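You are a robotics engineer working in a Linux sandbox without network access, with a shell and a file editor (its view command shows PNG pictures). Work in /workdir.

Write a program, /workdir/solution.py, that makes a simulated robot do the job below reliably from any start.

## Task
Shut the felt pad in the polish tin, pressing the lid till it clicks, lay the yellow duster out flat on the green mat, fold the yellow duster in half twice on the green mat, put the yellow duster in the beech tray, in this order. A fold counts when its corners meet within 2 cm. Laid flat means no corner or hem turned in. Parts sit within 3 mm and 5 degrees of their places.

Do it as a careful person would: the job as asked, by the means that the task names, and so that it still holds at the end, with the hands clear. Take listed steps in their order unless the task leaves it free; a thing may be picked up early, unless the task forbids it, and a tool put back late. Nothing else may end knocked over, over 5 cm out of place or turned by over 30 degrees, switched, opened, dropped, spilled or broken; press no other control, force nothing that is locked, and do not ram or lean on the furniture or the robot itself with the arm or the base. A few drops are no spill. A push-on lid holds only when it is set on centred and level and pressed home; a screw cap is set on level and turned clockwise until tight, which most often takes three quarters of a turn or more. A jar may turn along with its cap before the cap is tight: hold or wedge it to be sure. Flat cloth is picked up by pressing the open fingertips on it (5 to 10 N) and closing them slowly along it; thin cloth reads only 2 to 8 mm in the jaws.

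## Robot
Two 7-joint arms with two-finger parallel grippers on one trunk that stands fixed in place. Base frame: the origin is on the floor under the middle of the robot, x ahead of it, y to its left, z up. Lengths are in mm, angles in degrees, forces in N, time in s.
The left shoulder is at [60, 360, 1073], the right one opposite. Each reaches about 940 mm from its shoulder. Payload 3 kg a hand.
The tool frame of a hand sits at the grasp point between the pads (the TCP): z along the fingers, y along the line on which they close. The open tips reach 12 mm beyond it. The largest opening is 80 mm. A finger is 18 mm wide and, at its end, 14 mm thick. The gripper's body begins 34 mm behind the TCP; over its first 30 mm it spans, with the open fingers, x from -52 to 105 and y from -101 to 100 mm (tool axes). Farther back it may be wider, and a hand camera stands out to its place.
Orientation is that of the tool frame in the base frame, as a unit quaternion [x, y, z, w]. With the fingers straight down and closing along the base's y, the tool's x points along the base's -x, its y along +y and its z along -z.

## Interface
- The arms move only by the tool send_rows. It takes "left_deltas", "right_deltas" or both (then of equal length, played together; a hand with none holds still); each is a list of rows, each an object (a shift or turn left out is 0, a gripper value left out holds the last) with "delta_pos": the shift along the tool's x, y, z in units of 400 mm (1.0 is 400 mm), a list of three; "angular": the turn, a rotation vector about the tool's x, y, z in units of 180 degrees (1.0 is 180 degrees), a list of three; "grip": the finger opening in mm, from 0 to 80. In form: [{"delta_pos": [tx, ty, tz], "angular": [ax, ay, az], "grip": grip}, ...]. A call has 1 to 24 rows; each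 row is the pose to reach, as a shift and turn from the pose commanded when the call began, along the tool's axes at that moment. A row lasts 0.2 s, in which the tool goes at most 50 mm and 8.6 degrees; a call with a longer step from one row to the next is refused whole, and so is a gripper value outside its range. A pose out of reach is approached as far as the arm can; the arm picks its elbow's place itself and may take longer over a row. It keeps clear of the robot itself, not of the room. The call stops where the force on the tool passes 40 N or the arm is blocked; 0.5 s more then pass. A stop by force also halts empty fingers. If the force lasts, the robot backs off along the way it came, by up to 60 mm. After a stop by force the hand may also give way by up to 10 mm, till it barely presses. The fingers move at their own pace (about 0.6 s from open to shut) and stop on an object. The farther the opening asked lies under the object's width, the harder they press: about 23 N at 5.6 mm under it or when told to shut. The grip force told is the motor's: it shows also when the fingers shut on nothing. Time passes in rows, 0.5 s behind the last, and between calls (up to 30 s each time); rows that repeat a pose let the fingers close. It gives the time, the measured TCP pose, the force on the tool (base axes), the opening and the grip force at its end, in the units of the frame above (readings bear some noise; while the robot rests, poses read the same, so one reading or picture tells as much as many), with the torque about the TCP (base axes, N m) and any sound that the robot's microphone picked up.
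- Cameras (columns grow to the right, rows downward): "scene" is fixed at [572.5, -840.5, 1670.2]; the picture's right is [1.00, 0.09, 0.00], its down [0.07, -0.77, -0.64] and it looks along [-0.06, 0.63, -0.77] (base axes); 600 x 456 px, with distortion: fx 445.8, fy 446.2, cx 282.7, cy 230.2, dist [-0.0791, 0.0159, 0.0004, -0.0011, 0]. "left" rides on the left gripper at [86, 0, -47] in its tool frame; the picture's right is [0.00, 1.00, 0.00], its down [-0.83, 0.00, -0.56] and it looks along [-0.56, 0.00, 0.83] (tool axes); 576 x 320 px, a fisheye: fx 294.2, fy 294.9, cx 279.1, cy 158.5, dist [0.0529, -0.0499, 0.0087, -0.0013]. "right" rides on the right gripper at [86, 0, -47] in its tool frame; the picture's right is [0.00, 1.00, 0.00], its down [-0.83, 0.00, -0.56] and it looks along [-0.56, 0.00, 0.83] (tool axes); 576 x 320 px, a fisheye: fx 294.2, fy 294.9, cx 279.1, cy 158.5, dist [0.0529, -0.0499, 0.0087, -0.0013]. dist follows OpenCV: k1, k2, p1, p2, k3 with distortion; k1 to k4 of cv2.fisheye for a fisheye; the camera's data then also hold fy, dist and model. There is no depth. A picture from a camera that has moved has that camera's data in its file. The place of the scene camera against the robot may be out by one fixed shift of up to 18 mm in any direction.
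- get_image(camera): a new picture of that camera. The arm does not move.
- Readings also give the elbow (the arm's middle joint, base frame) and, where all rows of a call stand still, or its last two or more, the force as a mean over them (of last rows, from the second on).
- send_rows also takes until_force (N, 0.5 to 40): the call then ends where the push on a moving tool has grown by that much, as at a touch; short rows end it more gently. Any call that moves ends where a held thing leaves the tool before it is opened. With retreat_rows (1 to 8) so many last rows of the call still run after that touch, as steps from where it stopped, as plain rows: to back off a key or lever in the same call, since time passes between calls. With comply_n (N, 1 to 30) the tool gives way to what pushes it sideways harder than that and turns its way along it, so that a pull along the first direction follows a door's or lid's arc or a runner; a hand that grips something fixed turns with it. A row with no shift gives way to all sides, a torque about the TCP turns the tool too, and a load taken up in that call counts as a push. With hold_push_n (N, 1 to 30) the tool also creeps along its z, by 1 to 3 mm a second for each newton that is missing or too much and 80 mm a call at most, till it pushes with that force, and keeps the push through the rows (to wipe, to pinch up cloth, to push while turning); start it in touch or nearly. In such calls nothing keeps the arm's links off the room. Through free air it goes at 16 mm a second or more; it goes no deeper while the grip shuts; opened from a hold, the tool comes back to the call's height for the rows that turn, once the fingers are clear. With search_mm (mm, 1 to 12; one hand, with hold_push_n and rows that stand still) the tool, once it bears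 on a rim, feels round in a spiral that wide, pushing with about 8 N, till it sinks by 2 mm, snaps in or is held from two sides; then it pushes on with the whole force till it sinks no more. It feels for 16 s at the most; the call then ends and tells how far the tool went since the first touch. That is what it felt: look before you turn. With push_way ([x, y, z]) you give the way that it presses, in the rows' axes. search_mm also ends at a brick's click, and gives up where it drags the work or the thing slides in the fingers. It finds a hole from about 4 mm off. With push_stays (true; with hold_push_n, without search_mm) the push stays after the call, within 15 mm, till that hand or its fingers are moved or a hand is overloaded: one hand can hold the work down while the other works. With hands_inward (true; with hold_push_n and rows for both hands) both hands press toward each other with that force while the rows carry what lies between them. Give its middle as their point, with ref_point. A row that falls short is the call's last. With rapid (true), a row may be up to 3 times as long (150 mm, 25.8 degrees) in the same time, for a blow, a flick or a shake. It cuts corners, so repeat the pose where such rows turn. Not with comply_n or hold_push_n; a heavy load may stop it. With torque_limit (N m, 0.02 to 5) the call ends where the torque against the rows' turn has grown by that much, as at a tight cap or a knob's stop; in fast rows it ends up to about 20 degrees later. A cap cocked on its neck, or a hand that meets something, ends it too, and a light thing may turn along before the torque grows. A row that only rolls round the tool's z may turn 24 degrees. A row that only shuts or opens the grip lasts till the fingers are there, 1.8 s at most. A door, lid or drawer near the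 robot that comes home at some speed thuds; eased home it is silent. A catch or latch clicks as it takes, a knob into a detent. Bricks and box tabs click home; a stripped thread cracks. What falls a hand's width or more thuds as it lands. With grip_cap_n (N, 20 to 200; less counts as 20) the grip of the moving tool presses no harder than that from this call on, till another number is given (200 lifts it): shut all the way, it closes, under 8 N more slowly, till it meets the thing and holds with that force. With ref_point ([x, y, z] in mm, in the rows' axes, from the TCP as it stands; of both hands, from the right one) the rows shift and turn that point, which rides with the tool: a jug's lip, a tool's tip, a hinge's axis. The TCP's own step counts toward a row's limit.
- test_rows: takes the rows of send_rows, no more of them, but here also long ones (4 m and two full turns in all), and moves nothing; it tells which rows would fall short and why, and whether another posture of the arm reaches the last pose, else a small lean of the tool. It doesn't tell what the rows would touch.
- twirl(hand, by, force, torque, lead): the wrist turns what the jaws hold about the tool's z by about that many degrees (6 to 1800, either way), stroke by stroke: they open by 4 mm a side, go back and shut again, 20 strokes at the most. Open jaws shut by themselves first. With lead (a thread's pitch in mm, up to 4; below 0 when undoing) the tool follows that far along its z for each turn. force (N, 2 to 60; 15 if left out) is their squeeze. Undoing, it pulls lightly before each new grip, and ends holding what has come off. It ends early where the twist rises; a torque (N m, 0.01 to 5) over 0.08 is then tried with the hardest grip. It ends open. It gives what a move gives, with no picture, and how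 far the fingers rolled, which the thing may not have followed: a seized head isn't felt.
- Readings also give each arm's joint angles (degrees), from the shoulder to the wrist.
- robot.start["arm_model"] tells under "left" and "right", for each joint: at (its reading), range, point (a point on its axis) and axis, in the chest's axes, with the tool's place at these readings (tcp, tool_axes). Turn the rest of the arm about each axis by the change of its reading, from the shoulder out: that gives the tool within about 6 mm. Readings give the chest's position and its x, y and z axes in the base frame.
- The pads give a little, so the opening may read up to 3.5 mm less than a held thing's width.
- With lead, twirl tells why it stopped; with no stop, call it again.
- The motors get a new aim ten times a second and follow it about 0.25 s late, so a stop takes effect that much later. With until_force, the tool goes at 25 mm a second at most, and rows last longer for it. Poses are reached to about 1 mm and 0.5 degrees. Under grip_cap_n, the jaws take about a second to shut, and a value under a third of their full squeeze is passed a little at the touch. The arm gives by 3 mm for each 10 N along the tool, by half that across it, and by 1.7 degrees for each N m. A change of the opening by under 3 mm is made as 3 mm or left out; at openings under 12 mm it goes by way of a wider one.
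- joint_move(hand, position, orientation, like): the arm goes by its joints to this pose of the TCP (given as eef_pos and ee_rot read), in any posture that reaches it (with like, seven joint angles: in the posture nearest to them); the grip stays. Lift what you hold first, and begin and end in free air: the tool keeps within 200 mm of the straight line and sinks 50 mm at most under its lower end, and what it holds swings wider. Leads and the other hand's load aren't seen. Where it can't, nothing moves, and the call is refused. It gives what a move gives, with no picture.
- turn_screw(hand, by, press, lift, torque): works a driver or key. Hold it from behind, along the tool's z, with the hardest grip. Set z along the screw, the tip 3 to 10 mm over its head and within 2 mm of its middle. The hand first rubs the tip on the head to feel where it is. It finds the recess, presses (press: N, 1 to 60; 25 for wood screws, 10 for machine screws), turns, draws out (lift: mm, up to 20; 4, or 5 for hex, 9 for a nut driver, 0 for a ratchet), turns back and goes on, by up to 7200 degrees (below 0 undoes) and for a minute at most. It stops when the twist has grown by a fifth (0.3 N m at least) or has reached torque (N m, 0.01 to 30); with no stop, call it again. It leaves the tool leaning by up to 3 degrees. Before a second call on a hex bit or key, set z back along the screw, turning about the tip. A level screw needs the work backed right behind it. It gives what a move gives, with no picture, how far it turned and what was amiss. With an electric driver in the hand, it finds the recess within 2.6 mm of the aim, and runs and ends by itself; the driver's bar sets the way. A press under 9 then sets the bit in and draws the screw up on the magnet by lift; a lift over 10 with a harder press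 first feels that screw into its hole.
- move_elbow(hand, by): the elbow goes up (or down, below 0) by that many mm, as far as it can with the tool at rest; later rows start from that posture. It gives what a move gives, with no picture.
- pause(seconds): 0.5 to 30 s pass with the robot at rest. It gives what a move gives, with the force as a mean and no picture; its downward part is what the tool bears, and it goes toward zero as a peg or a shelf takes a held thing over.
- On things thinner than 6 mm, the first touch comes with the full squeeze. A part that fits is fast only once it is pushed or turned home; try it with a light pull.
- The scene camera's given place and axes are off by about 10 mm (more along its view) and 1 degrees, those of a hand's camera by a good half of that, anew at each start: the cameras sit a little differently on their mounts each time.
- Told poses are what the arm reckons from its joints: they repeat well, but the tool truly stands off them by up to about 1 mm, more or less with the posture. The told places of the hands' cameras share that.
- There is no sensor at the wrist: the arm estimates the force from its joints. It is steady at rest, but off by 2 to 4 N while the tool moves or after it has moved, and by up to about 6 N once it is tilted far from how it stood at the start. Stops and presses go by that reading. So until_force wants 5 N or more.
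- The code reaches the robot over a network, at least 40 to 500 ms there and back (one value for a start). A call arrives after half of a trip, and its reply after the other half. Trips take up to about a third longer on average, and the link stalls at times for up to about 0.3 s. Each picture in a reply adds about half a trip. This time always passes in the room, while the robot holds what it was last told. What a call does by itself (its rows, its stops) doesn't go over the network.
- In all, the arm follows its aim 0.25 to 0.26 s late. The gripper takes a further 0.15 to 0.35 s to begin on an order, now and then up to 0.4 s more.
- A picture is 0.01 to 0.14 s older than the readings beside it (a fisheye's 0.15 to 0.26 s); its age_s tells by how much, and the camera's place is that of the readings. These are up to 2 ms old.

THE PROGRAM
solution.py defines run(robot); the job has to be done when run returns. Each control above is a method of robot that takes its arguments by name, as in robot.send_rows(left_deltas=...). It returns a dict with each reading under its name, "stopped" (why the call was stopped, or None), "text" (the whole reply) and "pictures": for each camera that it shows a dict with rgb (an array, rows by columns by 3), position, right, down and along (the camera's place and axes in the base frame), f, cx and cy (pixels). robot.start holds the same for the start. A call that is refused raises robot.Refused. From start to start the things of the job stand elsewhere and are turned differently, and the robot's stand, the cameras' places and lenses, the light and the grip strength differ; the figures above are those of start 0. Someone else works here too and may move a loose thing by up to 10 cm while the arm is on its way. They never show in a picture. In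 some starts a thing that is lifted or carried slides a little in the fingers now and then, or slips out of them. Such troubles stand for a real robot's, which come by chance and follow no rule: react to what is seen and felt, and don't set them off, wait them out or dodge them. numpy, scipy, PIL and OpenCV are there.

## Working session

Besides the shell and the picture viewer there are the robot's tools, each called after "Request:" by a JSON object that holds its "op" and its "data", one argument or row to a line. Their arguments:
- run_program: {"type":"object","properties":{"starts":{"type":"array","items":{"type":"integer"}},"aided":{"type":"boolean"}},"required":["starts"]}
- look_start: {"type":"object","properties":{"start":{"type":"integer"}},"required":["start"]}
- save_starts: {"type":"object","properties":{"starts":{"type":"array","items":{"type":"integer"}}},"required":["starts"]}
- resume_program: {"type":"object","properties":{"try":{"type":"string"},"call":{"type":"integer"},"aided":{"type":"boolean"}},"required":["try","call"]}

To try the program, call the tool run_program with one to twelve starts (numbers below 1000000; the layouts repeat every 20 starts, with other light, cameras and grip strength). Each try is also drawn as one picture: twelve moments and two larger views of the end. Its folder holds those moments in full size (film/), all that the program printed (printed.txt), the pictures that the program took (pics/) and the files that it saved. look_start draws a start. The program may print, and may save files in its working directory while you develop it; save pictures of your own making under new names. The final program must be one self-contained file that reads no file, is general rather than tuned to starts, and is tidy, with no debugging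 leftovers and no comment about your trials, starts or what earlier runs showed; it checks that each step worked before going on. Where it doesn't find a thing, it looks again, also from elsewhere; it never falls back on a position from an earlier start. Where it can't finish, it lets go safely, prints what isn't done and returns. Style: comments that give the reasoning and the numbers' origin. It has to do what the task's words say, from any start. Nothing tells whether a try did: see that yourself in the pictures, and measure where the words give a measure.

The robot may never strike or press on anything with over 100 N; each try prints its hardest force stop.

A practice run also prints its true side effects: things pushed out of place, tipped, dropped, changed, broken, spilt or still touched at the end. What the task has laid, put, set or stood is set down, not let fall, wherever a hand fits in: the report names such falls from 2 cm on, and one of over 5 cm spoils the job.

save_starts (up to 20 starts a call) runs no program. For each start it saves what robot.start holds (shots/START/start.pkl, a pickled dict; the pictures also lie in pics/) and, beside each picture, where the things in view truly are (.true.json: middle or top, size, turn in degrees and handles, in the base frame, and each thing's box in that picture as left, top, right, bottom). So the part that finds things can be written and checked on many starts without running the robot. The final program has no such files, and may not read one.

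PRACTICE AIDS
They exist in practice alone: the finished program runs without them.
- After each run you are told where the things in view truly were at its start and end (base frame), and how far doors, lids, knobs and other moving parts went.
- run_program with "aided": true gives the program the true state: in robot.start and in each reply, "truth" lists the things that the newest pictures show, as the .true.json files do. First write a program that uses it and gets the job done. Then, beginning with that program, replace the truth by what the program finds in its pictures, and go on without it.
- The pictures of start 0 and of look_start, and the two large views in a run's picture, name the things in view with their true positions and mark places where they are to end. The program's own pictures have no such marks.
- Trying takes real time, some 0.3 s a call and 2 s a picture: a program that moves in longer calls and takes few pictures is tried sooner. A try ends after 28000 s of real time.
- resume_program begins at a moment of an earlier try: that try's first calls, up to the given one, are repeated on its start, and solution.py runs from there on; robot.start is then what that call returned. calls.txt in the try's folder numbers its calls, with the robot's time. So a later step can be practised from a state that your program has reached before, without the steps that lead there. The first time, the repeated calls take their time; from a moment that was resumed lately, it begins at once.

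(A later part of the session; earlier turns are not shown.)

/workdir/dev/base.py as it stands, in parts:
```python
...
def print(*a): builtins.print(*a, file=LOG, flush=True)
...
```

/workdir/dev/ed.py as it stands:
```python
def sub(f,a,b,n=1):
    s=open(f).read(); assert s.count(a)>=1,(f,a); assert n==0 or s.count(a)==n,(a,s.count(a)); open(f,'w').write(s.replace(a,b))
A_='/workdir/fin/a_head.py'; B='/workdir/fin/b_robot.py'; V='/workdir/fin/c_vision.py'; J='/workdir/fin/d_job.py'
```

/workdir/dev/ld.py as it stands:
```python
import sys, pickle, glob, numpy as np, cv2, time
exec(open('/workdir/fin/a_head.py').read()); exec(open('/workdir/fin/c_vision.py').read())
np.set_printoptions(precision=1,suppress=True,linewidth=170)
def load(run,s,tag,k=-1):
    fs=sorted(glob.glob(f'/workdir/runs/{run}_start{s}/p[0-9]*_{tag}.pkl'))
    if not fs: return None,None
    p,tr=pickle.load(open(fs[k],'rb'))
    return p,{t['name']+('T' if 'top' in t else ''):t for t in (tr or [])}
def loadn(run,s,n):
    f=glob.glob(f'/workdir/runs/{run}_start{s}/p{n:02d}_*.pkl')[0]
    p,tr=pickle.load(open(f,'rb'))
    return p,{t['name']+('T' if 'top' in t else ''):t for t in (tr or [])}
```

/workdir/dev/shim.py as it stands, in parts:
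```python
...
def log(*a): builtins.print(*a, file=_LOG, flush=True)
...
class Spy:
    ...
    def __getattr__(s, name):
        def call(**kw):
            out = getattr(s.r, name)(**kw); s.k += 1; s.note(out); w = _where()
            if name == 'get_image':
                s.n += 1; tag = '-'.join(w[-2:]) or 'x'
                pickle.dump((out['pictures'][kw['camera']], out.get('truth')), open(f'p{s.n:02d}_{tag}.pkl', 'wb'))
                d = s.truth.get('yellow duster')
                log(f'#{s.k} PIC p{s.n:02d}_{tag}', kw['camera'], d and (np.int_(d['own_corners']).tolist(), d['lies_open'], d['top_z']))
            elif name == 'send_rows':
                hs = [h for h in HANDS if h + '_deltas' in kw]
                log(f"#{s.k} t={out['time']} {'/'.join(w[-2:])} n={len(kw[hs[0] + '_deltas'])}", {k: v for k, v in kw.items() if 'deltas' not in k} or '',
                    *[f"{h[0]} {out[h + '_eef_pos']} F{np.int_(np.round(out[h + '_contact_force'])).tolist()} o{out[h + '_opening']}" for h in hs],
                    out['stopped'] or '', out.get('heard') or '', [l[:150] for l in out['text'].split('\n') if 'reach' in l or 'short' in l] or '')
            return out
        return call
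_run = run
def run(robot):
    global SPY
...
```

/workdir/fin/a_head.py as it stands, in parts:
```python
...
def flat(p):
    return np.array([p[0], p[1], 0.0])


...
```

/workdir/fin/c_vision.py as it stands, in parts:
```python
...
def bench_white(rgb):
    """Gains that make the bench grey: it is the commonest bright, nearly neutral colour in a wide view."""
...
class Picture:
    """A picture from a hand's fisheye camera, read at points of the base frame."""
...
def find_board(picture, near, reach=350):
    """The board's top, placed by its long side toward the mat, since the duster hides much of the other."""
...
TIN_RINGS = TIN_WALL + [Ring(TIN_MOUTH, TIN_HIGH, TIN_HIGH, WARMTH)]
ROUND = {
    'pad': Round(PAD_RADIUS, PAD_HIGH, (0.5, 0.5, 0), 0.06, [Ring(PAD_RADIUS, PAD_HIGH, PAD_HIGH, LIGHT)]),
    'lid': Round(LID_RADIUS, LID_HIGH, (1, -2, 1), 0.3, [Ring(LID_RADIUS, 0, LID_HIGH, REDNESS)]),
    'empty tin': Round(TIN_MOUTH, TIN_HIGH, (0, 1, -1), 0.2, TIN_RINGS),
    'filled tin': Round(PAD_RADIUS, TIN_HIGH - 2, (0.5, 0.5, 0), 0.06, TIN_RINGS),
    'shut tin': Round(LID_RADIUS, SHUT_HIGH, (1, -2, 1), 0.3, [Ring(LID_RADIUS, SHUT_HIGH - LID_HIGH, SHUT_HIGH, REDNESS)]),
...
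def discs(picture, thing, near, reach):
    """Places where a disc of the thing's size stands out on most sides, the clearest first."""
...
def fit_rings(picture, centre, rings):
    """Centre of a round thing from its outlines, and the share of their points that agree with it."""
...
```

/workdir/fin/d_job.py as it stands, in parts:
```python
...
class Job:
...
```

```bash
cd /workdir; python - <<'E'
exec(open('/workdir/dev/ed.py').read())
S='/workdir/dev/shim.py'
sub(S,"                d = s.truth.get('yellow duster')\n","                d = s.truth.get('yellow duster')\n                try: pickle.dump({k: (('Box', v.__dict__) if isinstance(v, Box) else v) for k, v in JOB.__dict__.items() if k in ('white', 'mount', 'mat', 'edge', 'tray', 'lane', 'duster', 'places')}, open(f's{s.n:02d}.pk', 'wb'))\n                except Exception as e: log('nostate', e)\n")
sub(S,"_run = run\n","_init = Job.__init__\ndef _keep(self, robot):\n    global JOB\n    JOB = self; _init(self, robot)\nJob.__init__ = _keep\n_run = run\n")
E
sh dev/mk.sh fin/a_head.py fin/b_robot.py fin/c_vision.py fin/d_job.py dev/shim.py dev/var.py; python -c "
import runpy,os
os.chdir('/tmp'); g=runpy.run_path('/workdir/solution.py'); print('ok')"; grep -n "def press" -A12 fin/d_job.py | head -5
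```

```text
ok
388:    def press(self, hands, force, *stages, step=25.0, grips=(None,) * 3):
389-        """Press with that force: first on the spot, through the given openings, then along the level stages."""
390-        poses = {hand: self.arms.pose(hand) for hand in hands}
391-        rows = [{hand: pose._replace(grip=grip) for hand, pose in poses.items()} for grip in grips]
392-        level = [{hand: aim._replace(at=flat(aim.at) + poses[hand].at[2] * Z) for hand, aim in stage.items()} for stage in stages]
```

Request:
{"op": "run_program", "data": {
  "starts": [0,1,2,3,8,9,12,13,15,16,17,18],
  "aided": true
}}

```text
start 0: the program ran to its end; ended at 461 s after 235 calls; force stops 0; side effects: none; picture: runs/036_start0/film.png
truly, at the start (base frame, mm): polish tin middle [829.0, -361.0, 760.0], turned -110.0 degrees; felt pad middle [713.0, -320.0, 749.0], turned -162.0 degrees; red tin lid middle [707.0, -504.0, 748.0], turned 170.0 degrees; yellow duster middle [519.0, 266.0, 761.0], its own corners [[399.0, 205.0, 761.0], [348.0, 266.0, 761.0], [641.0, 329.0, 749.0], [691.0, 262.0, 761.0]], 37% lying open; green mat top [538.0, -50.0, 740.0], turned -90.0 degrees; beech tray top [441.0, -396.0, 746.0], turned -89.0 degrees; polished walnut board middle [527.0, 191.0, 750.0], turned -87.0 degrees; raised ash panel middle [563.0, 435.0, 808.0], turned -90.0 degrees; raised ash panel middle [633.0, 435.0, 808.0], turned -90.0 degrees; beech tray middle [441.0, -396.0, 753.0], turned -89.0 degrees
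truly, at the end (base frame, mm): polish tin middle [837.0, -367.0, 760.0], turned -108.0 degrees; red tin lid middle [837.0, -367.0, 778.0], turned 174.0 degrees; yellow duster middle [525.0, -5.0, 745.0], its own corners [[587.0, 66.0, 749.0], [602.0, 65.0, 748.0], [595.0, 81.0, 741.0], [598.0, 68.0, 741.0]], 28% lying open; green mat top [538.0, -50.0, 740.0], turned -90.0 degrees; beech tray top [441.0, -396.0, 746.0], turned -89.0 degrees; beech tray middle [441.0, -396.0, 753.0], turned -89.0 degrees; polished walnut board middle [527.0, 191.0, 750.0], turned -87.0 degrees
Stopped: it found no way there; nothing moved. Not done: put it in the tray, put back what was moved aside.

start 1: the program ran to its end; ended at 375 s after 309 calls; force stops 0; side effects: none; picture: runs/036_start1/film.png
truly, at the start (base frame, mm): polish tin middle [684.0, -244.0, 760.0], turned 18.0 degrees; felt pad middle [670.0, -432.0, 749.0], turned -178.0 degrees; red tin lid middle [686.0, -353.0, 748.0], turned 117.0 degrees; yellow duster middle [523.0, 222.0, 765.0], its own corners [[390.0, 195.0, 761.0], [358.0, 270.0, 761.0], [658.0, 253.0, 774.0], [687.0, 171.0, 761.0]], 37% lying open; green mat top [488.0, 0.0, 740.0], turned -90.0 degrees; beech tray top [422.0, -323.0, 746.0], turned -76.0 degrees; polished walnut board middle [523.0, 223.0, 750.0], turned -103.0 degrees; beech tray middle [422.0, -323.0, 753.0], turned -76.0 degrees; raised ash panel middle [513.0, 485.0, 808.0], turned -90.0 degrees; raised ash panel middle [583.0, 485.0, 808.0], turned -90.0 degrees; oak end rail middle [368.0, 460.0, 750.0], turned -91.0 degrees
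truly, at the end (base frame, mm): polish tin middle [684.0, -244.0, 760.0], turned 18.0 degrees; felt pad middle [683.0, -243.0, 770.0], turned -159.0 degrees; red tin lid middle [676.0, -347.0, 748.0], turned 138.0 degrees; yellow duster middle [523.0, 222.0, 765.0], its own corners [[390.0, 195.0, 761.0], [358.0, 270.0, 761.0], [658.0, 253.0, 774.0], [687.0, 171.0, 761.0]], 37% lying open; green mat top [488.0, 0.0, 740.0], turned -90.0 degrees; beech tray top [422.0, -323.0, 746.0], turned -76.0 degrees; raised ash panel middle [513.0, 485.0, 808.0], turned -90.0 degrees; raised ash panel middle [583.0, 485.0, 808.0], turned -90.0 degrees; oak end rail middle [368.0, 460.0, 750.0], turned -91.0 degrees; beech tray middle [422.0, -323.0, 753.0], turned -76.0 degrees; oak double grooved rail middle [368.0, 530.0, 750.0], turned -88.0 degrees; polished walnut board middle [523.0, 223.0, 750.0], turned -103.0 degrees; oak end rail middle [368.0, 600.0, 750.0], turned -85.0 degrees
Trying again: the filled tin does not stay in one place.
Trying again: the filled tin does not stay in one place.
Trying again: the filled tin does not stay in one place.
Stopped: the filled tin does not stay in one place. Not done: shut the tin, clear the mat, lay the duster flat, fold it once, fold it again, put it in the tray, put back what was moved aside.

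start 2: the program ran to its end; ended at 555 s after 318 calls; force stops 0; side effects: none; picture: runs/036_start2/film.png
truly, at the start (base frame, mm): polish tin middle [648.0, -237.0, 760.0], turned -177.0 degrees; felt pad middle [789.0, -361.0, 749.0], turned 129.0 degrees; red tin lid middle [789.0, -214.0, 748.0], turned 75.0 degrees; yellow duster middle [517.0, 312.0, 758.0], its own corners [[400.0, 253.0, 743.0], [348.0, 319.0, 741.0], [640.0, 371.0, 746.0], [684.0, 299.0, 744.0]], 36% lying open; green mat top [538.0, 0.0, 740.0], turned -90.0 degrees; beech tray top [462.0, -288.0, 746.0], turned -80.0 degrees; polished walnut board middle [607.0, 222.0, 750.0], turned -108.0 degrees; beech tray middle [462.0, -288.0, 753.0], turned -80.0 degrees; raised ash panel middle [563.0, 485.0, 808.0], turned -90.0 degrees; raised ash panel middle [633.0, 485.0, 808.0], turned -90.0 degrees; oak end rail middle [418.0, 460.0, 750.0], turned -91.0 degrees; oak double grooved rail middle [418.0, 530.0, 750.0], turned -88.0 degrees
truly, at the end (base frame, mm): polish tin middle [649.0, -238.0, 760.0], turned -178.0 degrees; red tin lid middle [649.0, -238.0, 778.0], turned 76.0 degrees; yellow duster middle [523.0, 2.0, 745.0], its own corners [[583.0, 79.0, 749.0], [601.0, 76.0, 743.0], [596.0, 79.0, 741.0], [602.0, 67.0, 741.0]], 27% lying open; green mat top [538.0, 0.0, 740.0], turned -90.0 degrees; beech tray top [461.0, -288.0, 746.0], turned -81.0 degrees; polished walnut board middle [609.0, 255.0, 750.0], turned -100.0 degrees; beech tray middle [461.0, -288.0, 753.0], turned -81.0 degrees; raised ash panel middle [563.0, 485.0, 808.0], turned -90.0 degrees; oak end rail middle [418.0, 460.0, 750.0], turned -91.0 degrees
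Trying again: the lid is not in the jaws.
Stopped: it found no way there; nothing moved. Not done: put it in the tray, put back what was moved aside.

start 3: the program ran to its end; ended at 154 s after 128 calls; force stops 1, the hardest at 42 N; side effects: none; picture: runs/036_start3/film.png
truly, at the start (base frame, mm): polish tin middle [797.0, -227.0, 760.0], turned -96.0 degrees; felt pad middle [684.0, -434.0, 749.0], turned 109.0 degrees; red tin lid middle [732.0, -544.0, 748.0], turned -136.0 degrees; yellow duster middle [570.0, 139.0, 765.0], its own corners [[476.0, 42.0, 761.0], [407.0, 86.0, 761.0], [665.0, 239.0, 774.0], [735.0, 188.0, 761.0]], 38% lying open; green mat top [538.0, -100.0, 740.0], turned -90.0 degrees; beech tray top [509.0, -421.0, 746.0], turned -93.0 degrees; beech tray middle [509.0, -421.0, 753.0], turned -93.0 degrees; polished walnut board middle [570.0, 139.0, 750.0], turned -69.0 degrees; oak end rail middle [418.0, 360.0, 750.0], turned -91.0 degrees
truly, at the end (base frame, mm): polish tin middle [800.0, -226.0, 760.0], turned -97.0 degrees; red tin lid middle [800.0, -226.0, 778.0], turned -143.0 degrees; yellow duster middle [584.0, 104.0, 766.0], its own corners [[496.0, 19.0, 761.0], [433.0, 71.0, 761.0], [664.0, 193.0, 772.0], [734.0, 147.0, 761.0]], 35% lying open; green mat top [538.0, -100.0, 740.0], turned -90.0 degrees; beech tray top [509.0, -421.0, 746.0], turned -93.0 degrees; polished walnut board middle [570.0, 139.0, 750.0], turned -69.0 degrees; raised ash panel middle [563.0, 385.0, 808.0], turned -90.0 degrees; raised ash panel middle [633.0, 385.0, 808.0], turned -90.0 degrees; oak end rail middle [418.0, 360.0, 750.0], turned -91.0 degrees; beech tray middle [509.0, -421.0, 753.0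], turned -93.0 degrees; oak double grooved rail middle [418.0, 430.0, 750.0], turned -88.0 degrees; oak end rail middle [418.0, 500.0, 750.0], turned -85.0 degrees
Stopped: a move was stopped (stopped in row 4 (left hand): the force on the tool passed its limit at 42 N (the readings are from after the stop); the commanded pose is now the measured one). Not done: lay the duster flat, fold it once, fold it again, put it in the tray, put back what was moved aside.

start 8: the program ran to its end; ended at 139 s after 116 calls; force stops 0; side effects: none; picture: runs/036_start8/film.png
truly, at the start (base frame, mm): polish tin middle [658.0, -255.0, 760.0], turned 92.0 degrees; felt pad middle [835.0, -171.0, 749.0], turned -136.0 degrees; red tin lid middle [684.0, -372.0, 748.0], turned 119.0 degrees; yellow duster middle [527.0, 341.0, 765.0], its own corners [[409.0, 275.0, 761.0], [357.0, 336.0, 760.0], [647.0, 410.0, 774.0], [700.0, 341.0, 761.0]], 37% lying open; green mat top [538.0, 50.0, 740.0], turned -90.0 degrees; beech tray top [474.0, -224.0, 746.0], turned -101.0 degrees; beech tray middle [474.0, -224.0, 753.0], turned -101.0 degrees; polished walnut board middle [559.0, 340.0, 750.0], turned -97.0 degrees; raised ash panel middle [563.0, 535.0, 808.0], turned -90.0 degrees; oak end rail middle [418.0, 510.0, 750.0], turned -91.0 degrees; raised ash panel middle [633.0, 535.0, 808.0], turned -90.0 degrees
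truly, at the end (base frame, mm): polish tin middle [658.0, -256.0, 760.0], turned 91.0 degrees; red tin lid middle [658.0, -256.0, 778.0], turned 115.0 degrees; yellow duster middle [527.0, 341.0, 765.0], its own corners [[409.0, 275.0, 761.0], [357.0, 336.0, 760.0], [647.0, 410.0, 774.0], [700.0, 341.0, 761.0]], 37% lying open; green mat top [538.0, 50.0, 740.0], turned -90.0 degrees; beech tray top [474.0, -224.0, 746.0], turned -101.0 degrees; beech tray middle [474.0, -224.0, 753.0], turned -101.0 degrees; polished walnut board middle [559.0, 340.0, 750.0], turned -97.0 degrees; raised ash panel middle [633.0, 535.0, 808.0], turned -90.0 degrees; raised ash panel middle [563.0, 535.0, 808.0], turned -90.0 degrees
Stopped: the board is nowhere to be seen. Not done: clear the mat, lay the duster flat, fold it once, fold it again, put it in the tray, put back what was moved aside.

start 9: the program ran to its end; ended at 413 s after 259 calls; force stops 0; side effects: none; picture: runs/036_start9/film.png
truly, at the start (base frame, mm): polish tin middle [825.0, -203.0, 760.0], turned 124.0 degrees; felt pad middle [877.0, -328.0, 749.0], turned 42.0 degrees; red tin lid middle [808.0, -505.0, 748.0], turned -78.0 degrees; yellow duster middle [567.0, 180.0, 759.0], its own corners [[451.0, 121.0, 741.0], [397.0, 184.0, 741.0], [690.0, 242.0, 772.0], [739.0, 171.0, 761.0]], 37% lying open; green mat top [588.0, -100.0, 740.0], turned -90.0 degrees; beech tray top [521.0, -360.0, 746.0], turned -72.0 degrees; polished walnut board middle [701.0, 149.0, 750.0], turned -95.0 degrees; beech tray middle [521.0, -360.0, 753.0], turned -72.0 degrees; raised ash panel middle [613.0, 385.0, 808.0], turned -90.0 degrees; raised ash panel middle [683.0, 385.0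, 808.0], turned -90.0 degrees; oak end rail middle [468.0, 360.0, 750.0], turned -91.0 degrees
truly, at the end (base frame, mm): polish tin middle [826.0, -203.0, 760.0], turned 124.0 degrees; red tin lid middle [826.0, -203.0, 778.0], turned -74.0 degrees; yellow duster middle [576.0, -62.0, 745.0], its own corners [[648.0, 9.0, 745.0], [650.0, 10.0, 743.0], [643.0, 17.0, 743.0], [643.0, 9.0, 741.0]], 26% lying open; green mat top [588.0, -100.0, 740.0], turned -90.0 degrees; beech tray top [521.0, -361.0, 746.0], turned -72.0 degrees; polished walnut board middle [701.0, 149.0, 750.0], turned -95.0 degrees; beech tray middle [521.0, -361.0, 753.0], turned -72.0 degrees; oak end rail middle [468.0, 360.0, 750.0], turned -91.0 degrees; raised ash panel middle [613.0, 385.0, 808.0], turned -90.0 degrees; raised ash panel middle [683.0, 385.0, 808.0], turned -90.0 degrees
Stopped: it found no way there; nothing moved. Not done: put it in the tray, put back what was moved aside.

start 12: the program ran to its end; ended at 441 s after 257 calls; force stops 0; side effects: none; picture: runs/036_start12/film.png
truly, at the start (base frame, mm): polish tin middle [669.0, -341.0, 760.0], turned -66.0 degrees; felt pad middle [711.0, -245.0, 749.0], turned 4.0 degrees; red tin lid middle [873.0, -263.0, 748.0], turned 30.0 degrees; yellow duster middle [575.0, 294.0, 764.0], its own corners [[454.0, 234.0, 761.0], [405.0, 297.0, 760.0], [698.0, 359.0, 764.0], [747.0, 288.0, 761.0]], 38% lying open; green mat top [588.0, 0.0, 740.0], turned -90.0 degrees; beech tray top [491.0, -263.0, 746.0], turned -92.0 degrees; polished walnut board middle [594.0, 247.0, 750.0], turned -95.0 degrees
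truly, at the end (base frame, mm): polish tin middle [669.0, -341.0, 760.0], turned -67.0 degrees; red tin lid middle [669.0, -341.0, 778.0], turned 25.0 degrees; yellow duster middle [577.0, -6.0, 745.0], its own corners [[645.0, 65.0, 748.0], [649.0, 67.0, 744.0], [643.0, 81.0, 742.0], [641.0, 70.0, 741.0]], 28% lying open; green mat top [588.0, 0.0, 740.0], turned -90.0 degrees; beech tray top [491.0, -263.0, 746.0], turned -92.0 degrees; polished walnut board middle [594.0, 247.0, 750.0], turned -95.0 degrees; beech tray middle [491.0, -263.0, 753.0], turned -92.0 degrees; oak end rail middle [468.0, 460.0, 750.0], turned -91.0 degrees; raised ash panel middle [613.0, 485.0, 808.0], turned -90.0 degrees
Stopped: it found no way there; nothing moved. Not done: put it in the tray, put back what was moved aside.

start 13: the program ran to its end; ended at 184 s after 146 calls; force stops 1, the hardest at 44 N; side effects: none; picture: runs/036_start13/film.png
truly, at the start (base frame, mm): polish tin middle [580.0, -451.0, 760.0], turned 165.0 degrees; felt pad middle [788.0, -269.0, 749.0], turned -94.0 degrees; red tin lid middle [877.0, -367.0, 748.0], turned -45.0 degrees; yellow duster middle [579.0, 232.0, 765.0], its own corners [[457.0, 172.0, 761.0], [407.0, 235.0, 761.0], [701.0, 296.0, 774.0], [750.0, 225.0, 758.0]], 37% lying open; green mat top [588.0, -50.0, 740.0], turned -90.0 degrees; beech tray top [590.0, -268.0, 746.0], turned -90.0 degrees; beech tray middle [590.0, -268.0, 753.0], turned -90.0 degrees; polished walnut board middle [553.0, 268.0, 750.0], turned -90.0 degrees; raised ash panel middle [613.0, 435.0, 808.0], turned -90.0 degrees; raised ash panel middle [683.0, 435.0, 808.0], turned -90.0 degrees; oak end rail middle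 [468.0, 410.0, 750.0], turned -91.0 degrees
truly, at the end (base frame, mm): polish tin middle [580.0, -453.0, 760.0], turned 165.0 degrees; red tin lid middle [580.0, -453.0, 778.0], turned -43.0 degrees; yellow duster middle [587.0, 201.0, 763.0], its own corners [[495.0, 118.0, 741.0], [442.0, 169.0, 753.0], [676.0, 295.0, 769.0], [744.0, 241.0, 760.0]], 34% lying open; green mat top [588.0, -50.0, 740.0], turned -90.0 degrees; beech tray top [590.0, -268.0, 746.0], turned -90.0 degrees; polished walnut board middle [553.0, 268.0, 750.0], turned -90.0 degrees; raised ash panel middle [613.0, 435.0, 808.0], turned -90.0 degrees; oak end rail middle [468.0, 410.0, 750.0], turned -91.0 degrees; raised ash panel middle [683.0, 435.0, 808.0], turned -90.0 degrees; oak double grooved rail middle [468.0, 480.0, 750.0], turned -88.0 degrees; beech tray middle [590.0, -268.0, 753.0], turned -90.0 degrees; oak end rail middle [468.0, 550.0, 750.0], turned -85.0 degrees
Stopped: a move was stopped (stopped in row 4 (left hand): the force on the tool passed its limit at 44 N (the readings are from after the stop); the commanded pose is now the measured one). Not done: lay the duster flat, fold it once, fold it again, put it in the tray, put back what was moved aside.

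start 15: the program ran to its end; ended at 385 s after 260 calls; force stops 0; side effects: none; picture: runs/036_start15/film.png
truly, at the start (base frame, mm): polish tin middle [742.0, -420.0, 760.0], turned 54.0 degrees; felt pad middle [679.0, -532.0, 749.0], turned -67.0 degrees; red tin lid middle [745.0, -298.0, 748.0], turned -9.0 degrees; yellow duster middle [474.0, 195.0, 761.0], its own corners [[357.0, 127.0, 761.0], [303.0, 185.0, 761.0], [592.0, 265.0, 748.0], [645.0, 203.0, 760.0]], 37% lying open; green mat top [488.0, -100.0, 740.0], turned -90.0 degrees; beech tray top [456.0, -313.0, 746.0], turned -101.0 degrees; polished walnut board middle [459.0, 125.0, 750.0], turned -84.0 degrees; raised ash panel middle [583.0, 385.0, 808.0], turned -90.0 degrees; raised ash panel middle [513.0, 385.0, 808.0], turned -90.0 degrees; beech tray middle [456.0, -313.0, 753.0], turned -101.0 degrees; oak end rail middle [368.0, 360.0, 750.0], turned -91.0 degrees
truly, at the end (base frame, mm): polish tin middle [745.0, -420.0, 760.0], turned 54.0 degrees; red tin lid middle [745.0, -420.0, 778.0], turned 59.0 degrees; yellow duster middle [386.0, -57.0, 743.0], its own corners [[240.0, 19.0, 741.0], [238.0, 19.0, 742.0], [537.0, 16.0, 743.0], [533.0, 15.0, 741.0]], 52% lying open; green mat top [488.0, -100.0, 740.0], turned -90.0 degrees; beech tray top [456.0, -313.0, 746.0], turned -101.0 degrees; polished walnut board middle [462.0, 140.0, 750.0], turned -87.0 degrees; raised ash panel middle [513.0, 385.0, 808.0], turned -90.0 degrees; beech tray middle [456.0, -313.0, 753.0], turned -101.0 degrees; raised ash panel middle [583.0, 385.0, 808.0], turned -90.0 degrees; oak end rail middle [368.0, 360.0, 750.0], turned -91.0 degrees; oak double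 grooved rail middle [368.0, 430.0, 750.0], turned -88.0 degrees
Stopped: the duster could not be brought to the bench's edge. Not done: fold it again, put it in the tray, put back what was moved aside.

start 16: the program ran to its end; ended at 394 s after 306 calls; force stops 0; side effects: none; picture: runs/036_start16/film.png
truly, at the start (base frame, mm): polish tin middle [648.0, -216.0, 760.0], turned -13.0 degrees; felt pad middle [780.0, -264.0, 749.0], turned -86.0 degrees; red tin lid middle [673.0, -340.0, 748.0], turned -44.0 degrees; yellow duster middle [518.0, 284.0, 759.0], its own corners [[402.0, 223.0, 741.0], [348.0, 290.0, 741.0], [641.0, 346.0, 773.0], [689.0, 274.0, 761.0]], 37% lying open; green mat top [538.0, 0.0, 740.0], turned -90.0 degrees; beech tray top [455.0, -246.0, 746.0], turned -99.0 degrees; beech tray middle [455.0, -246.0, 753.0], turned -99.0 degrees; polished walnut board middle [660.0, 306.0, 750.0], turned -95.0 degrees; raised ash panel middle [563.0, 485.0, 808.0], turned -90.0 degrees; raised ash panel middle [633.0, 485.0, 808.0], turned -90.0 degrees; oak end rail middle [418.0, 460.0, 750.0], turned -91.0 degrees
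truly, at the end (base frame, mm): polish tin middle [648.0, -216.0, 760.0], turned -13.0 degrees; felt pad middle [648.0, -216.0, 770.0], turned -79.0 degrees; red tin lid middle [675.0, -339.0, 748.0], turned -42.0 degrees; yellow duster middle [518.0, 284.0, 759.0], its own corners [[402.0, 223.0, 741.0], [348.0, 290.0, 741.0], [641.0, 346.0, 773.0], [689.0, 274.0, 761.0]], 37% lying open; green mat top [538.0, 0.0, 740.0], turned -90.0 degrees; beech tray top [455.0, -246.0, 746.0], turned -99.0 degrees; raised ash panel middle [563.0, 485.0, 808.0], turned -90.0 degrees; raised ash panel middle [633.0, 485.0, 808.0], turned -90.0 degrees; beech tray middle [455.0, -246.0, 753.0], turned -99.0 degrees; oak end rail middle [418.0, 460.0, 750.0], turned -91.0 degrees; oak double grooved rail middle [418.0, 530.0, 750.0], turned -88.0 degrees; polished walnut board middle [660.0, 306.0, 750.0], turned -95.0 degrees; oak end rail middle [418.0, 600.0, 750.0], turned -85.0 degrees
Trying again: the filled tin does not stay in one place.
Trying again: the filled tin does not stay in one place.
Trying again: the filled tin does not stay in one place.
Stopped: the filled tin does not stay in one place. Not done: shut the tin, clear the mat, lay the duster flat, fold it once, fold it again, put it in the tray, put back what was moved aside.

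start 17: the program ran to its end; ended at 444 s after 293 calls; force stops 0; side effects: none; picture: runs/036_start17/film.png
truly, at the start (base frame, mm): polish tin middle [813.0, -56.0, 760.0], turned 124.0 degrees; felt pad middle [731.0, -191.0, 749.0], turned -73.0 degrees; red tin lid middle [673.0, -357.0, 748.0], turned 119.0 degrees; yellow duster middle [568.0, 391.0, 764.0], its own corners [[447.0, 329.0, 761.0], [397.0, 391.0, 761.0], [690.0, 456.0, 773.0], [740.0, 386.0, 761.0]], 38% lying open; green mat top [588.0, 100.0, 740.0], turned -90.0 degrees; beech tray top [522.0, -141.0, 746.0], turned -108.0 degrees; polished walnut board middle [573.0, 358.0, 750.0], turned -75.0 degrees; beech tray middle [522.0, -141.0, 753.0], turned -108.0 degrees; raised ash panel middle [613.0, 585.0, 808.0], turned -90.0 degrees; raised ash panel middle [683.0, 585.0, 808.0], turned -90.0 degrees; oak end rail middle [468.0, 560.0, 750.0], turned -91.0 degrees
truly, at the end (base frame, mm): polish tin middle [815.0, -55.0, 760.0], turned 124.0 degrees; red tin lid middle [815.0, -55.0, 778.0], turned 120.0 degrees; yellow duster middle [520.0, -157.0, 756.0], its own corners [[471.0, -68.0, 750.0], [482.0, -66.0, 748.0], [454.0, -77.0, 747.0], [461.0, -128.0, 747.0]], 25% lying open; green mat top [588.0, 100.0, 740.0], turned -90.0 degrees; beech tray top [521.0, -139.0, 746.0], turned -108.0 degrees; polished walnut board middle [573.0, 367.0, 750.0], turned -77.0 degrees; raised ash panel middle [613.0, 585.0, 808.0], turned -90.0 degrees; oak end rail middle [468.0, 560.0, 750.0], turned -91.0 degrees; raised ash panel middle [683.0, 585.0, 808.0], turned -90.0 degrees; oak double grooved rail middle [468.0, 630.0, 750.0], turned -88.0 degrees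; beech tray middle [521.0, -139.0, 753.0], turned -108.0 degrees; oak end rail middle [468.0, 700.0, 750.0], turned -85.0 degrees
Done.

start 18: the program ran to its end; ended at 406 s after 261 calls; force stops 0; side effects: none; picture: runs/036_start18/film.png
truly, at the start (base frame, mm): polish tin middle [766.0, -279.0, 760.0], turned -110.0 degrees; felt pad middle [866.0, -290.0, 749.0], turned 103.0 degrees; red tin lid middle [770.0, -467.0, 748.0], turned -6.0 degrees; yellow duster middle [572.0, 242.0, 764.0], its own corners [[452.0, 181.0, 761.0], [408.0, 244.0, 743.0], [694.0, 308.0, 773.0], [744.0, 237.0, 761.0]], 37% lying open; green mat top [588.0, -50.0, 740.0], turned -90.0 degrees; beech tray top [537.0, -312.0, 746.0], turned -89.0 degrees; polished walnut board middle [618.0, 251.0, 750.0], turned -80.0 degrees; raised ash panel middle [613.0, 435.0, 808.0], turned -90.0 degrees; raised ash panel middle [683.0, 435.0, 808.0], turned -90.0 degrees; oak end rail middle [468.0, 410.0, 750.0], turned -91.0 degrees; oak double grooved rail middle [468.0, 480.0, 750.0], turned -88.0 degrees
truly, at the end (base frame, mm): polish tin middle [769.0, -278.0, 760.0], turned -110.0 degrees; red tin lid middle [769.0, -278.0, 778.0], turned -2.0 degrees; yellow duster middle [576.0, 1.0, 745.0], its own corners [[650.0, 65.0, 748.0], [656.0, 68.0, 746.0], [649.0, 78.0, 743.0], [647.0, 76.0, 741.0]], 27% lying open; green mat top [588.0, -50.0, 740.0], turned -90.0 degrees; beech tray top [537.0, -311.0, 746.0], turned -88.0 degrees; polished walnut board middle [618.0, 251.0, 750.0], turned -80.0 degrees; beech tray middle [537.0, -311.0, 753.0], turned -88.0 degrees; oak end rail middle [468.0, 410.0, 750.0], turned -91.0 degrees;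 raised ash panel middle [613.0, 435.0, 808.0], turned -90.0 degrees
Stopped: it found no way there; nothing moved. Not done: put it in the tray, put back what was moved aside.
```

```bash
cd /workdir; python dev/rep.py 036; grep VARIANT runs/036*/log.txt
```

```text
0    p33flat[273,407,419,0.93] p34flat[291,417,433,0.96] p35flat[302,432,433,1.0] p36flat[300,429,431,0.99] p37h[4,5] p38h[7,4] hook[2.8, 2.5] p39Q17 SHORT#231_nip_version/fly SHORT#232_nip_version/fly SHORT#233_nip_version/fly 
      Stopped: it found no way there; nothing moved. [put it in the tray]
1     
      Trying again: the filled tin does not stay in one place. | Trying again: the filled tin does not stay in one place. | Trying again: the filled tin does not stay in one place. | Stopped: the filled tin does not stay in one place. [shut the tin]
2    p35flat[245,389,403,0.86] p36flat[261,398,408,0.89] p37flat[286,434,418,0.99] p38flat[300,425,435,0.99] p39flat[300,425,435,0.99] p40h[4,1] p41h[4,2] p42h[4,1] hook[2.6, 1.9] p43h[9,10] p44h[9,9] hook[2.4, 2.4] p45Q22 SHORT#298_nip_version/fly SHORT#299_nip_version/fly SHORT#300_nip_version/fly 
      Trying again: the lid is not in the jaws. | Stopped: it found no way there; nothing moved. [put it in the tray]
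3     
      Stopped: a move was stopped (stopped in row 4 (left hand): the force on the tool passed its limit at 42 N (the readings are from after the stop); the commanded pose is now the measured one). [lay the duster flat]
8     
      Stopped: the board is nowhere to be seen. [clear the mat]
9    p33flat[265,400,401,0.87] p34flat[274,399,415,0.88] p35flat[293,432,420,0.97] p36flat[293,432,420,0.97] p37h[5,6] p38h[4,6] hook[2.8, 2.5] p39Q10 SHORT#241_nip_version/fly SHORT#242_nip_version/fly SHORT#243_nip_version/fly 
      Stopped: it found no way there; nothing moved. [put it in the tray]
12   p33flat[286,413,420,0.94] p34flat[291,418,428,0.97] p35flat[302,434,427,1.0] p36flat[299,432,425,0.99] p37h[6,9] p38h[6,9] hook[2.6, 2.6] p39Q16 SHORT#238_nip_version/fly SHORT#239_nip_version/fly SHORT#240_nip_version/fly 
      Stopped: it found no way there; nothing moved. [put it in the tray]
13    
      Stopped: a move was stopped (stopped in row 4 (left hand): the force on the tool passed its limit at 44 N (the readings are from after the stop); the commanded pose is now the measured one). [lay the duster flat]
15   p36flat[277,405,419,0.94] p37flat[293,415,434,0.98] p38flat[303,435,432,1.0] p39flat[302,431,430,0.99] p40h[3,4] p41h[2,4] p42h[2,4] p43h[2,4] 
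      Stopped: the duster could not be brought to the bench's edge. [fold it again]
16    
      Trying again: the filled tin does not stay in one place. | Trying again: the filled tin does not stay in one place. | Trying again: the filled tin does not stay in one place. | Stopped: the filled tin does not stay in one place. [shut the tin]
17   p33flat[277,408,415,0.94] p34flat[293,416,432,0.99] p35flat[303,432,432,1.0] p36flat[301,429,430,0.99] p37h[1,5] p38h[1,5] hook[2.5, 2.5] p39Q16 p41Q16 p42Q17 hook[8.8] p43Q65 
      Done.
18   p33flat[274,396,414,0.9] p34flat[290,410,435,0.97] p35flat[290,410,435,0.97] p36flat[304,433,434,0.99] p37flat[304,433,434,0.99] p38h[5,4] p39h[5,3] hook[2.6, 2.2] p40Q13 SHORT#243_nip_version/fly SHORT#244_nip_version/fly SHORT#245_nip_version/fly 
      Stopped: it found no way there; nothing moved. [put it in the tray]
runs/036_start0/log.txt:VARIANT (35, 0)
runs/036_start12/log.txt:VARIANT (25, -5)
runs/036_start17/log.txt:VARIANT 0
runs/036_start18/log.txt:VARIANT (35, 0)
runs/036_start2/log.txt:VARIANT (35, -5)
runs/036_start9/log.txt:VARIANT (35, 0)
```

```bash
cd /workdir; for s in 3 13; do grep -B7 "passed its limit" runs/036_start$s/log.txt | cut -c1-170; done; echo; grep "short by" runs/036_start0/log.txt | head -1 | cut -c1-250; echo; sed -n '/p40_/,$p' runs/036_start15/log.txt | cut -c1-150 | grep -v "lift\|slide n=2\|fly" | head -16; echo; grep -B6 -A1 "free_right_hand/release" runs/036_start2/log.txt | cut -c1-150 | head -12
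```

```text
#117 t=139.6 see_duster/fly n=4  l [543.9, 268.0, 1109.5] F[1, -1, 0] o80.0   
#119 PIC p29_fetch_duster-see_duster left ([[476, 42, 761], [407, 86, 761], [665, 239, 774], [735, 188, 761]], 0.38, 780.0)
#120 t=142.2 see_duster/fly n=4  l [571.9, 136.5, 1109.8] F[0, 1, -1] o80.0   
#122 PIC p30_fetch_duster-see_duster left ([[476, 42, 761], [407, 86, 761], [665, 239, 774], [735, 188, 761]], 0.38, 780.0)
#123 t=145.5 fetch_duster/land n=8  l [566.8, 151.4, 805.6] F[0, 0, 0] o80.0   
#124 t=146.7 fetch_duster/land n=3  l [566.4, 152.0, 776.1] F[0, -1, 2] o80.0   
#125 t=148.2 fetch_duster/press n=5 {'hold_push_n': 5} l [579.4, 116.7, 774.3] F[-2, 2, 7] o80.0   
#126 t=149.8 lay_flat/fetch_duster n=4  l [582.9, 115.2, 774.8] F[0, -1, 2] o80.0 stopped in row 4 (left hand): the force on the tool passed its limit at 42 N (the readin
#122 t=152.7 see_duster/fly n=5  l [542.5, 366.5, 1109.9] F[1, 0, 0] o79.9   
#124 PIC p30_fetch_duster-see_duster left ([[457, 172, 761], [407, 235, 761], [701, 296, 774], [750, 225, 758]], 0.37, 781.0)
#125 t=155.3 see_duster/fly n=4  l [579.0, 227.8, 1111.1] F[2, 1, 2] o79.9   
#127 PIC p31_fetch_duster-see_duster left ([[457, 172, 761], [407, 235, 761], [701, 296, 774], [750, 225, 758]], 0.37, 781.0)
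#128 t=158.6 fetch_duster/land n=8  l [527.6, 245.0, 805.5] F[1, 1, 0] o79.9   
#129 t=159.9 fetch_duster/land n=3  l [526.3, 243.6, 776.2] F[0, 1, 1] o79.9   
#130 t=161.7 fetch_duster/press n=6 {'hold_push_n': 5} l [540.9, 203.0, 774.6] F[0, 1, 6] o79.9   
#131 t=163.2 lay_flat/fetch_duster n=4  l [544.4, 201.6, 774.5] F[2, 1, 7] o79.9 stopped in row 4 (left hand): the force on the tool passed its limit at 44 N (the reading

#231 t=455.2 _nip_version/fly n=13  r [454.7, -124.8, 954.6] F[-1, 0, -1] o43.0   ['right hand out of reach, approached as far as the arm can: row 10 (row 10: the arm would meet the other arm; short by 32.0 mm and 7.0 degrees)']

#219 PIC p40_fold_twice-see_duster left ([[541, 28, 741], [544, 28, 743], [549, -283, 743], [548, -279, 741]], 0.51, 757.0)
#220 t=329.0 slide/land n=15  l [476.0, -131.6, 786.0] F[0, 0, 0] o80.2   
#221 t=330.5 slide/land n=4  l [476.4, -130.9, 755.7] F[2, 0, -1] o80.2   
#222 t=334.1 slide/press n=15 {'hold_push_n': 5} l [397.2, -56.0, 754.8] F[0, 1, 9] o79.8   
#224 t=336.0 bring_to_edge/slide n=1  l [397.0, -56.0, 814.6] F[-1, -1, 0] o80.2   
#228 PIC p41_bring_to_edge-see_duster left ([[262, 26, 741], [260, 26, 742], [550, 14, 743], [546, 12, 741]], 0.51, 759.0)
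#229 t=342.8 slide/land n=9  l [399.7, -56.0, 786.8] F[1, 0, 1] o80.2   
#230 t=344.3 slide/land n=4  l [397.8, -54.7, 755.1] F[2, -1, 0] o80.2   
#231 t=345.7 slide/press n=4 {'hold_push_n': 5} l [382.8, -55.8, 754.7] F[2, 1, 2] o79.8   
#236 PIC p42_bring_to_edge-see_duster left ([[241, 20, 741], [239, 20, 742], [534, 16, 743], [530, 14, 741]], 0.52, 758.0)
#237 t=353.6 slide/land n=9  l [383.8, -57.0, 785.9] F[1, -1, 1] o80.2   
#238 t=354.8 slide/land n=3  l [385.4, -56.4, 756.5] F[1, 1, 0] o80.2   
#239 t=356.3 slide/press n=4 {'hold_push_n': 5} l [389.5, -56.0, 754.4] F[-1, 1, 6] o80.2   
#244 PIC p43_bring_to_edge-see_duster left ([[240, 19, 741], [238, 19, 742], [537, 16, 743], [533, 15, 741]], 0.52, 757.0)
#245 t=363.0 let_go n=1 {'grip_cap_n': 40} l [428.4, -55.4, 1110.2] F[0, 0, 0] o39.9 r [481.1, -529.1, 1009.5] F[-1, 0, -1] o39.9   
#248 PIC p44_slide_tray-see_tray right ([[240, 19, 741], [238, 19, 742], [537, 16, 743], [533, 15, 741]], 0.52, 757.0)

#77 t=115.9 take/travel n=2  r [788.0, -213.7, 818.3] F[0, 0, 0] o73.9   
#78 t=117.0 try_lid/take n=1  r [787.5, -215.0, 789.2] F[-1, -1, 0] o73.9   
#79 t=118.0 try_lid/take n=1  r [788.2, -214.9, 786.9] F[0, 0, 0] o73.9   
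#80 t=119.2 try_lid/take n=1  r [787.3, -214.8, 788.4] F[0, -1, 0] o73.9   
#81 t=121.9 try_lid/take n=9 {'until_force': 10} r [787.8, -214.2, 755.9] F[-1, -1, 2] o73.9   
#82 t=123.7 try_lid/take n=1 {'grip_cap_n': 40} r [787.9, -214.4, 755.8] F[-1, -1, 1] o0.0   
#83 t=125.2 free_right_hand/release n=1 {'grip_cap_n': 40} r [787.9, -214.4, 755.7] F[-1, -1, 1] o16.1   
#84 t=126.5 release/rise n=2  r [786.9, -214.5, 816.8] F[-1, 0, 0] o16.1   
```

```bash
cd /workdir; cat >> dev/ld.py <<'E'
def state(run,s,n): return pickle.load(open(f'/workdir/runs/{run}_start{s}/s{n:02d}.pk','rb'))
def picn(run,s,n):
    p,tr=loadn(run,s,n); st=state(run,s,n); k=[l for l in open(f'/workdir/runs/{run}_start{s}/log.txt') if f'PIC p{n:02d}_' in l][0].split()[3]
    return Picture(p,st['white'].get(k,bench_white(p['rgb'])),st['mount'][k]),tr
def sheet(ims,cols,scale=1):
    from PIL import Image
    ims=[cv2.resize(np.uint8(np.nan_to_num(i).clip(0,255)),None,fx=scale,fy=scale,interpolation=cv2.INTER_AREA) for i in ims]
    ims+= [np.zeros_like(ims[0])]*(-len(ims)%cols)
    Image.fromarray(np.vstack([np.hstack(ims[i:i+cols]) for i in range(0,len(ims),cols)])).save('/workdir/viz/a.png')
E
ls runs/036_start1/*.pkl | sed -n 19,25p; ls runs/036_start16/*.pkl | sed -n 19,25p;  ls runs/036_start8/*.pkl | sed -n 22,30p
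```

```text
runs/036_start1/p19_put_pad_in_tin-try_pad.pkl
runs/036_start1/p20_try_pad-close_look.pkl
runs/036_start1/p21_approach-close_look.pkl
runs/036_start1/p22_approach-close_look.pkl
runs/036_start1/p23_approach-seek.pkl
runs/036_start1/p24_approach-close_look.pkl
runs/036_start1/p25_approach-seek.pkl
runs/036_start16/p19_approach-close_look.pkl
runs/036_start16/p20_approach-close_look.pkl
runs/036_start16/p21_put_pad_in_tin-try_pad.pkl
runs/036_start16/p22_try_pad-close_look.pkl
runs/036_start16/p23_approach-close_look.pkl
runs/036_start16/p24_approach-close_look.pkl
runs/036_start16/p25_approach-seek.pkl
runs/036_start8/p22_approach-close_look.pkl
runs/036_start8/p23_approach-close_look.pkl
runs/036_start8/p24_try_lid-close_look.pkl
runs/036_start8/p25_make_room-see_board.pkl
runs/036_start8/p26_make_room-see_board.pkl
runs/036_start8/p27_make_room-see_board.pkl
runs/036_start8/p28_make_room-see_board.pkl
runs/036_start8/p29_make_room-see_board.pkl
```

```bash
cd /workdir; cat > /tmp/v1.py <<'E'
exec(open('/workdir/dev/ld.py').read())
ims=[]
for s,n in ((1,22),(1,24),(16,24),(16,26),(8,25),(8,27),(3,28),(13,29)):
    pic,tr=picn('036',s,n); ims.append(pic.rgb)
    if s in (1,16):
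        c=flat(tr['polish tin']['centre']); f=fit_rings(pic,c,TIN_RINGS); print(s,n,c,pic.origin,f,[fit_rings(pic,c,[r])[1] for r in TIN_RINGS],discs(pic,ROUND['filled tin'],c,120))
    else:
        t=tr['polished walnut board']; b=find_board(pic,flat(state('036',s,n)['mat'][1]['centre'])+[40,240,0]); print(s,n,t['centre'],t['yaw']+90,b and (b.centre,b.angle))
sheet(ims,2)
E
sed -i 's/^def state(run,s,n): return pickle/def state(run,s,n): return pickle/' dev/ld.py; python /tmp/v1.py
```

```text
1 22 [ 684. -244.    0.] [ 652.3 -273.6  852.8] (array([ 681.9, -244.2,    0. ]), np.float64(0.6326530612244898)) [np.float64(1.0), np.float64(1.0), np.float64(0.6666666666666666)] [array([ 682., -242.,    0.]), array([ 674., -158.,    0.]), array([ 724., -240.,    0.]), array([ 638., -232.,    0.]), array([ 694., -198.,    0.]), array([ 802., -216.,    0.]), array([ 732., -166.,    0.]), array([ 634., -150.,    0.]), array([ 614., -176.,    0.]), array([ 780., -192.,    0.])]
1 24 [ 684. -244.    0.] [ 642.8 -262.7  852.3] (array([ 681.8, -243.6,    0. ]), np.float64(0.69)) [np.float64(1.0), np.float64(1.0), np.float64(0.625)] [array([ 682., -240.,    0.]), array([ 688., -198.,    0.]), array([ 700., -162.,    0.]), array([ 726., -256.,    0.]), array([ 770., -228.,    0.]), array([ 642., -222.,    0.])]
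16 24 [ 648. -216.    0.] [ 625.  -252.4  857.1] (array([ 646.7, -216. ,    0. ]), np.float64(0.6122448979591837)) [np.float64(1.0), np.float64(1.0), np.float64(0.7083333333333334)] [array([ 650., -216.,    0.]), array([ 576., -202.,    0.]), array([ 764., -176.,    0.]), array([ 540., -142.,    0.]), array([ 718., -188.,    0.]), array([ 616., -124.,    0.]), array([ 622., -178.,    0.]), array([ 580., -168.,    0.]), array([ 534., -194.,    0.]), array([ 678., -154.,    0.])]
16 26 [ 648. -216.    0.] [ 610.4 -235.9  857. ] (array([ 646.7, -215.7,    0. ]), np.float64(0.6041666666666666)) [np.float64(1.0), np.float64(1.0), np.float64(0.6666666666666666)] [array([ 648., -214.,    0.]), array([ 692., -228.,    0.]), array([ 676., -110.,    0.]), array([ 578., -166.,    0.]), array([ 672., -144.,    0.]), array([ 624., -128.,    0.]), array([ 710., -132.,    0.]), array([ 716., -190.,    0.])]
8 25 [559.0, 340.0, 750.0] -7.0 None
8 27 [559.0, 340.0, 750.0] -7.0 None
3 28 [570.0, 139.0, 750.0] 21.0 (array([544.3, 217.6,   0. ]), 18.74134161187835)
13 29 [553.0, 268.0, 750.0] 0.0 (array([543.2, 315.6,   0. ]), 18.43495044192995)
```

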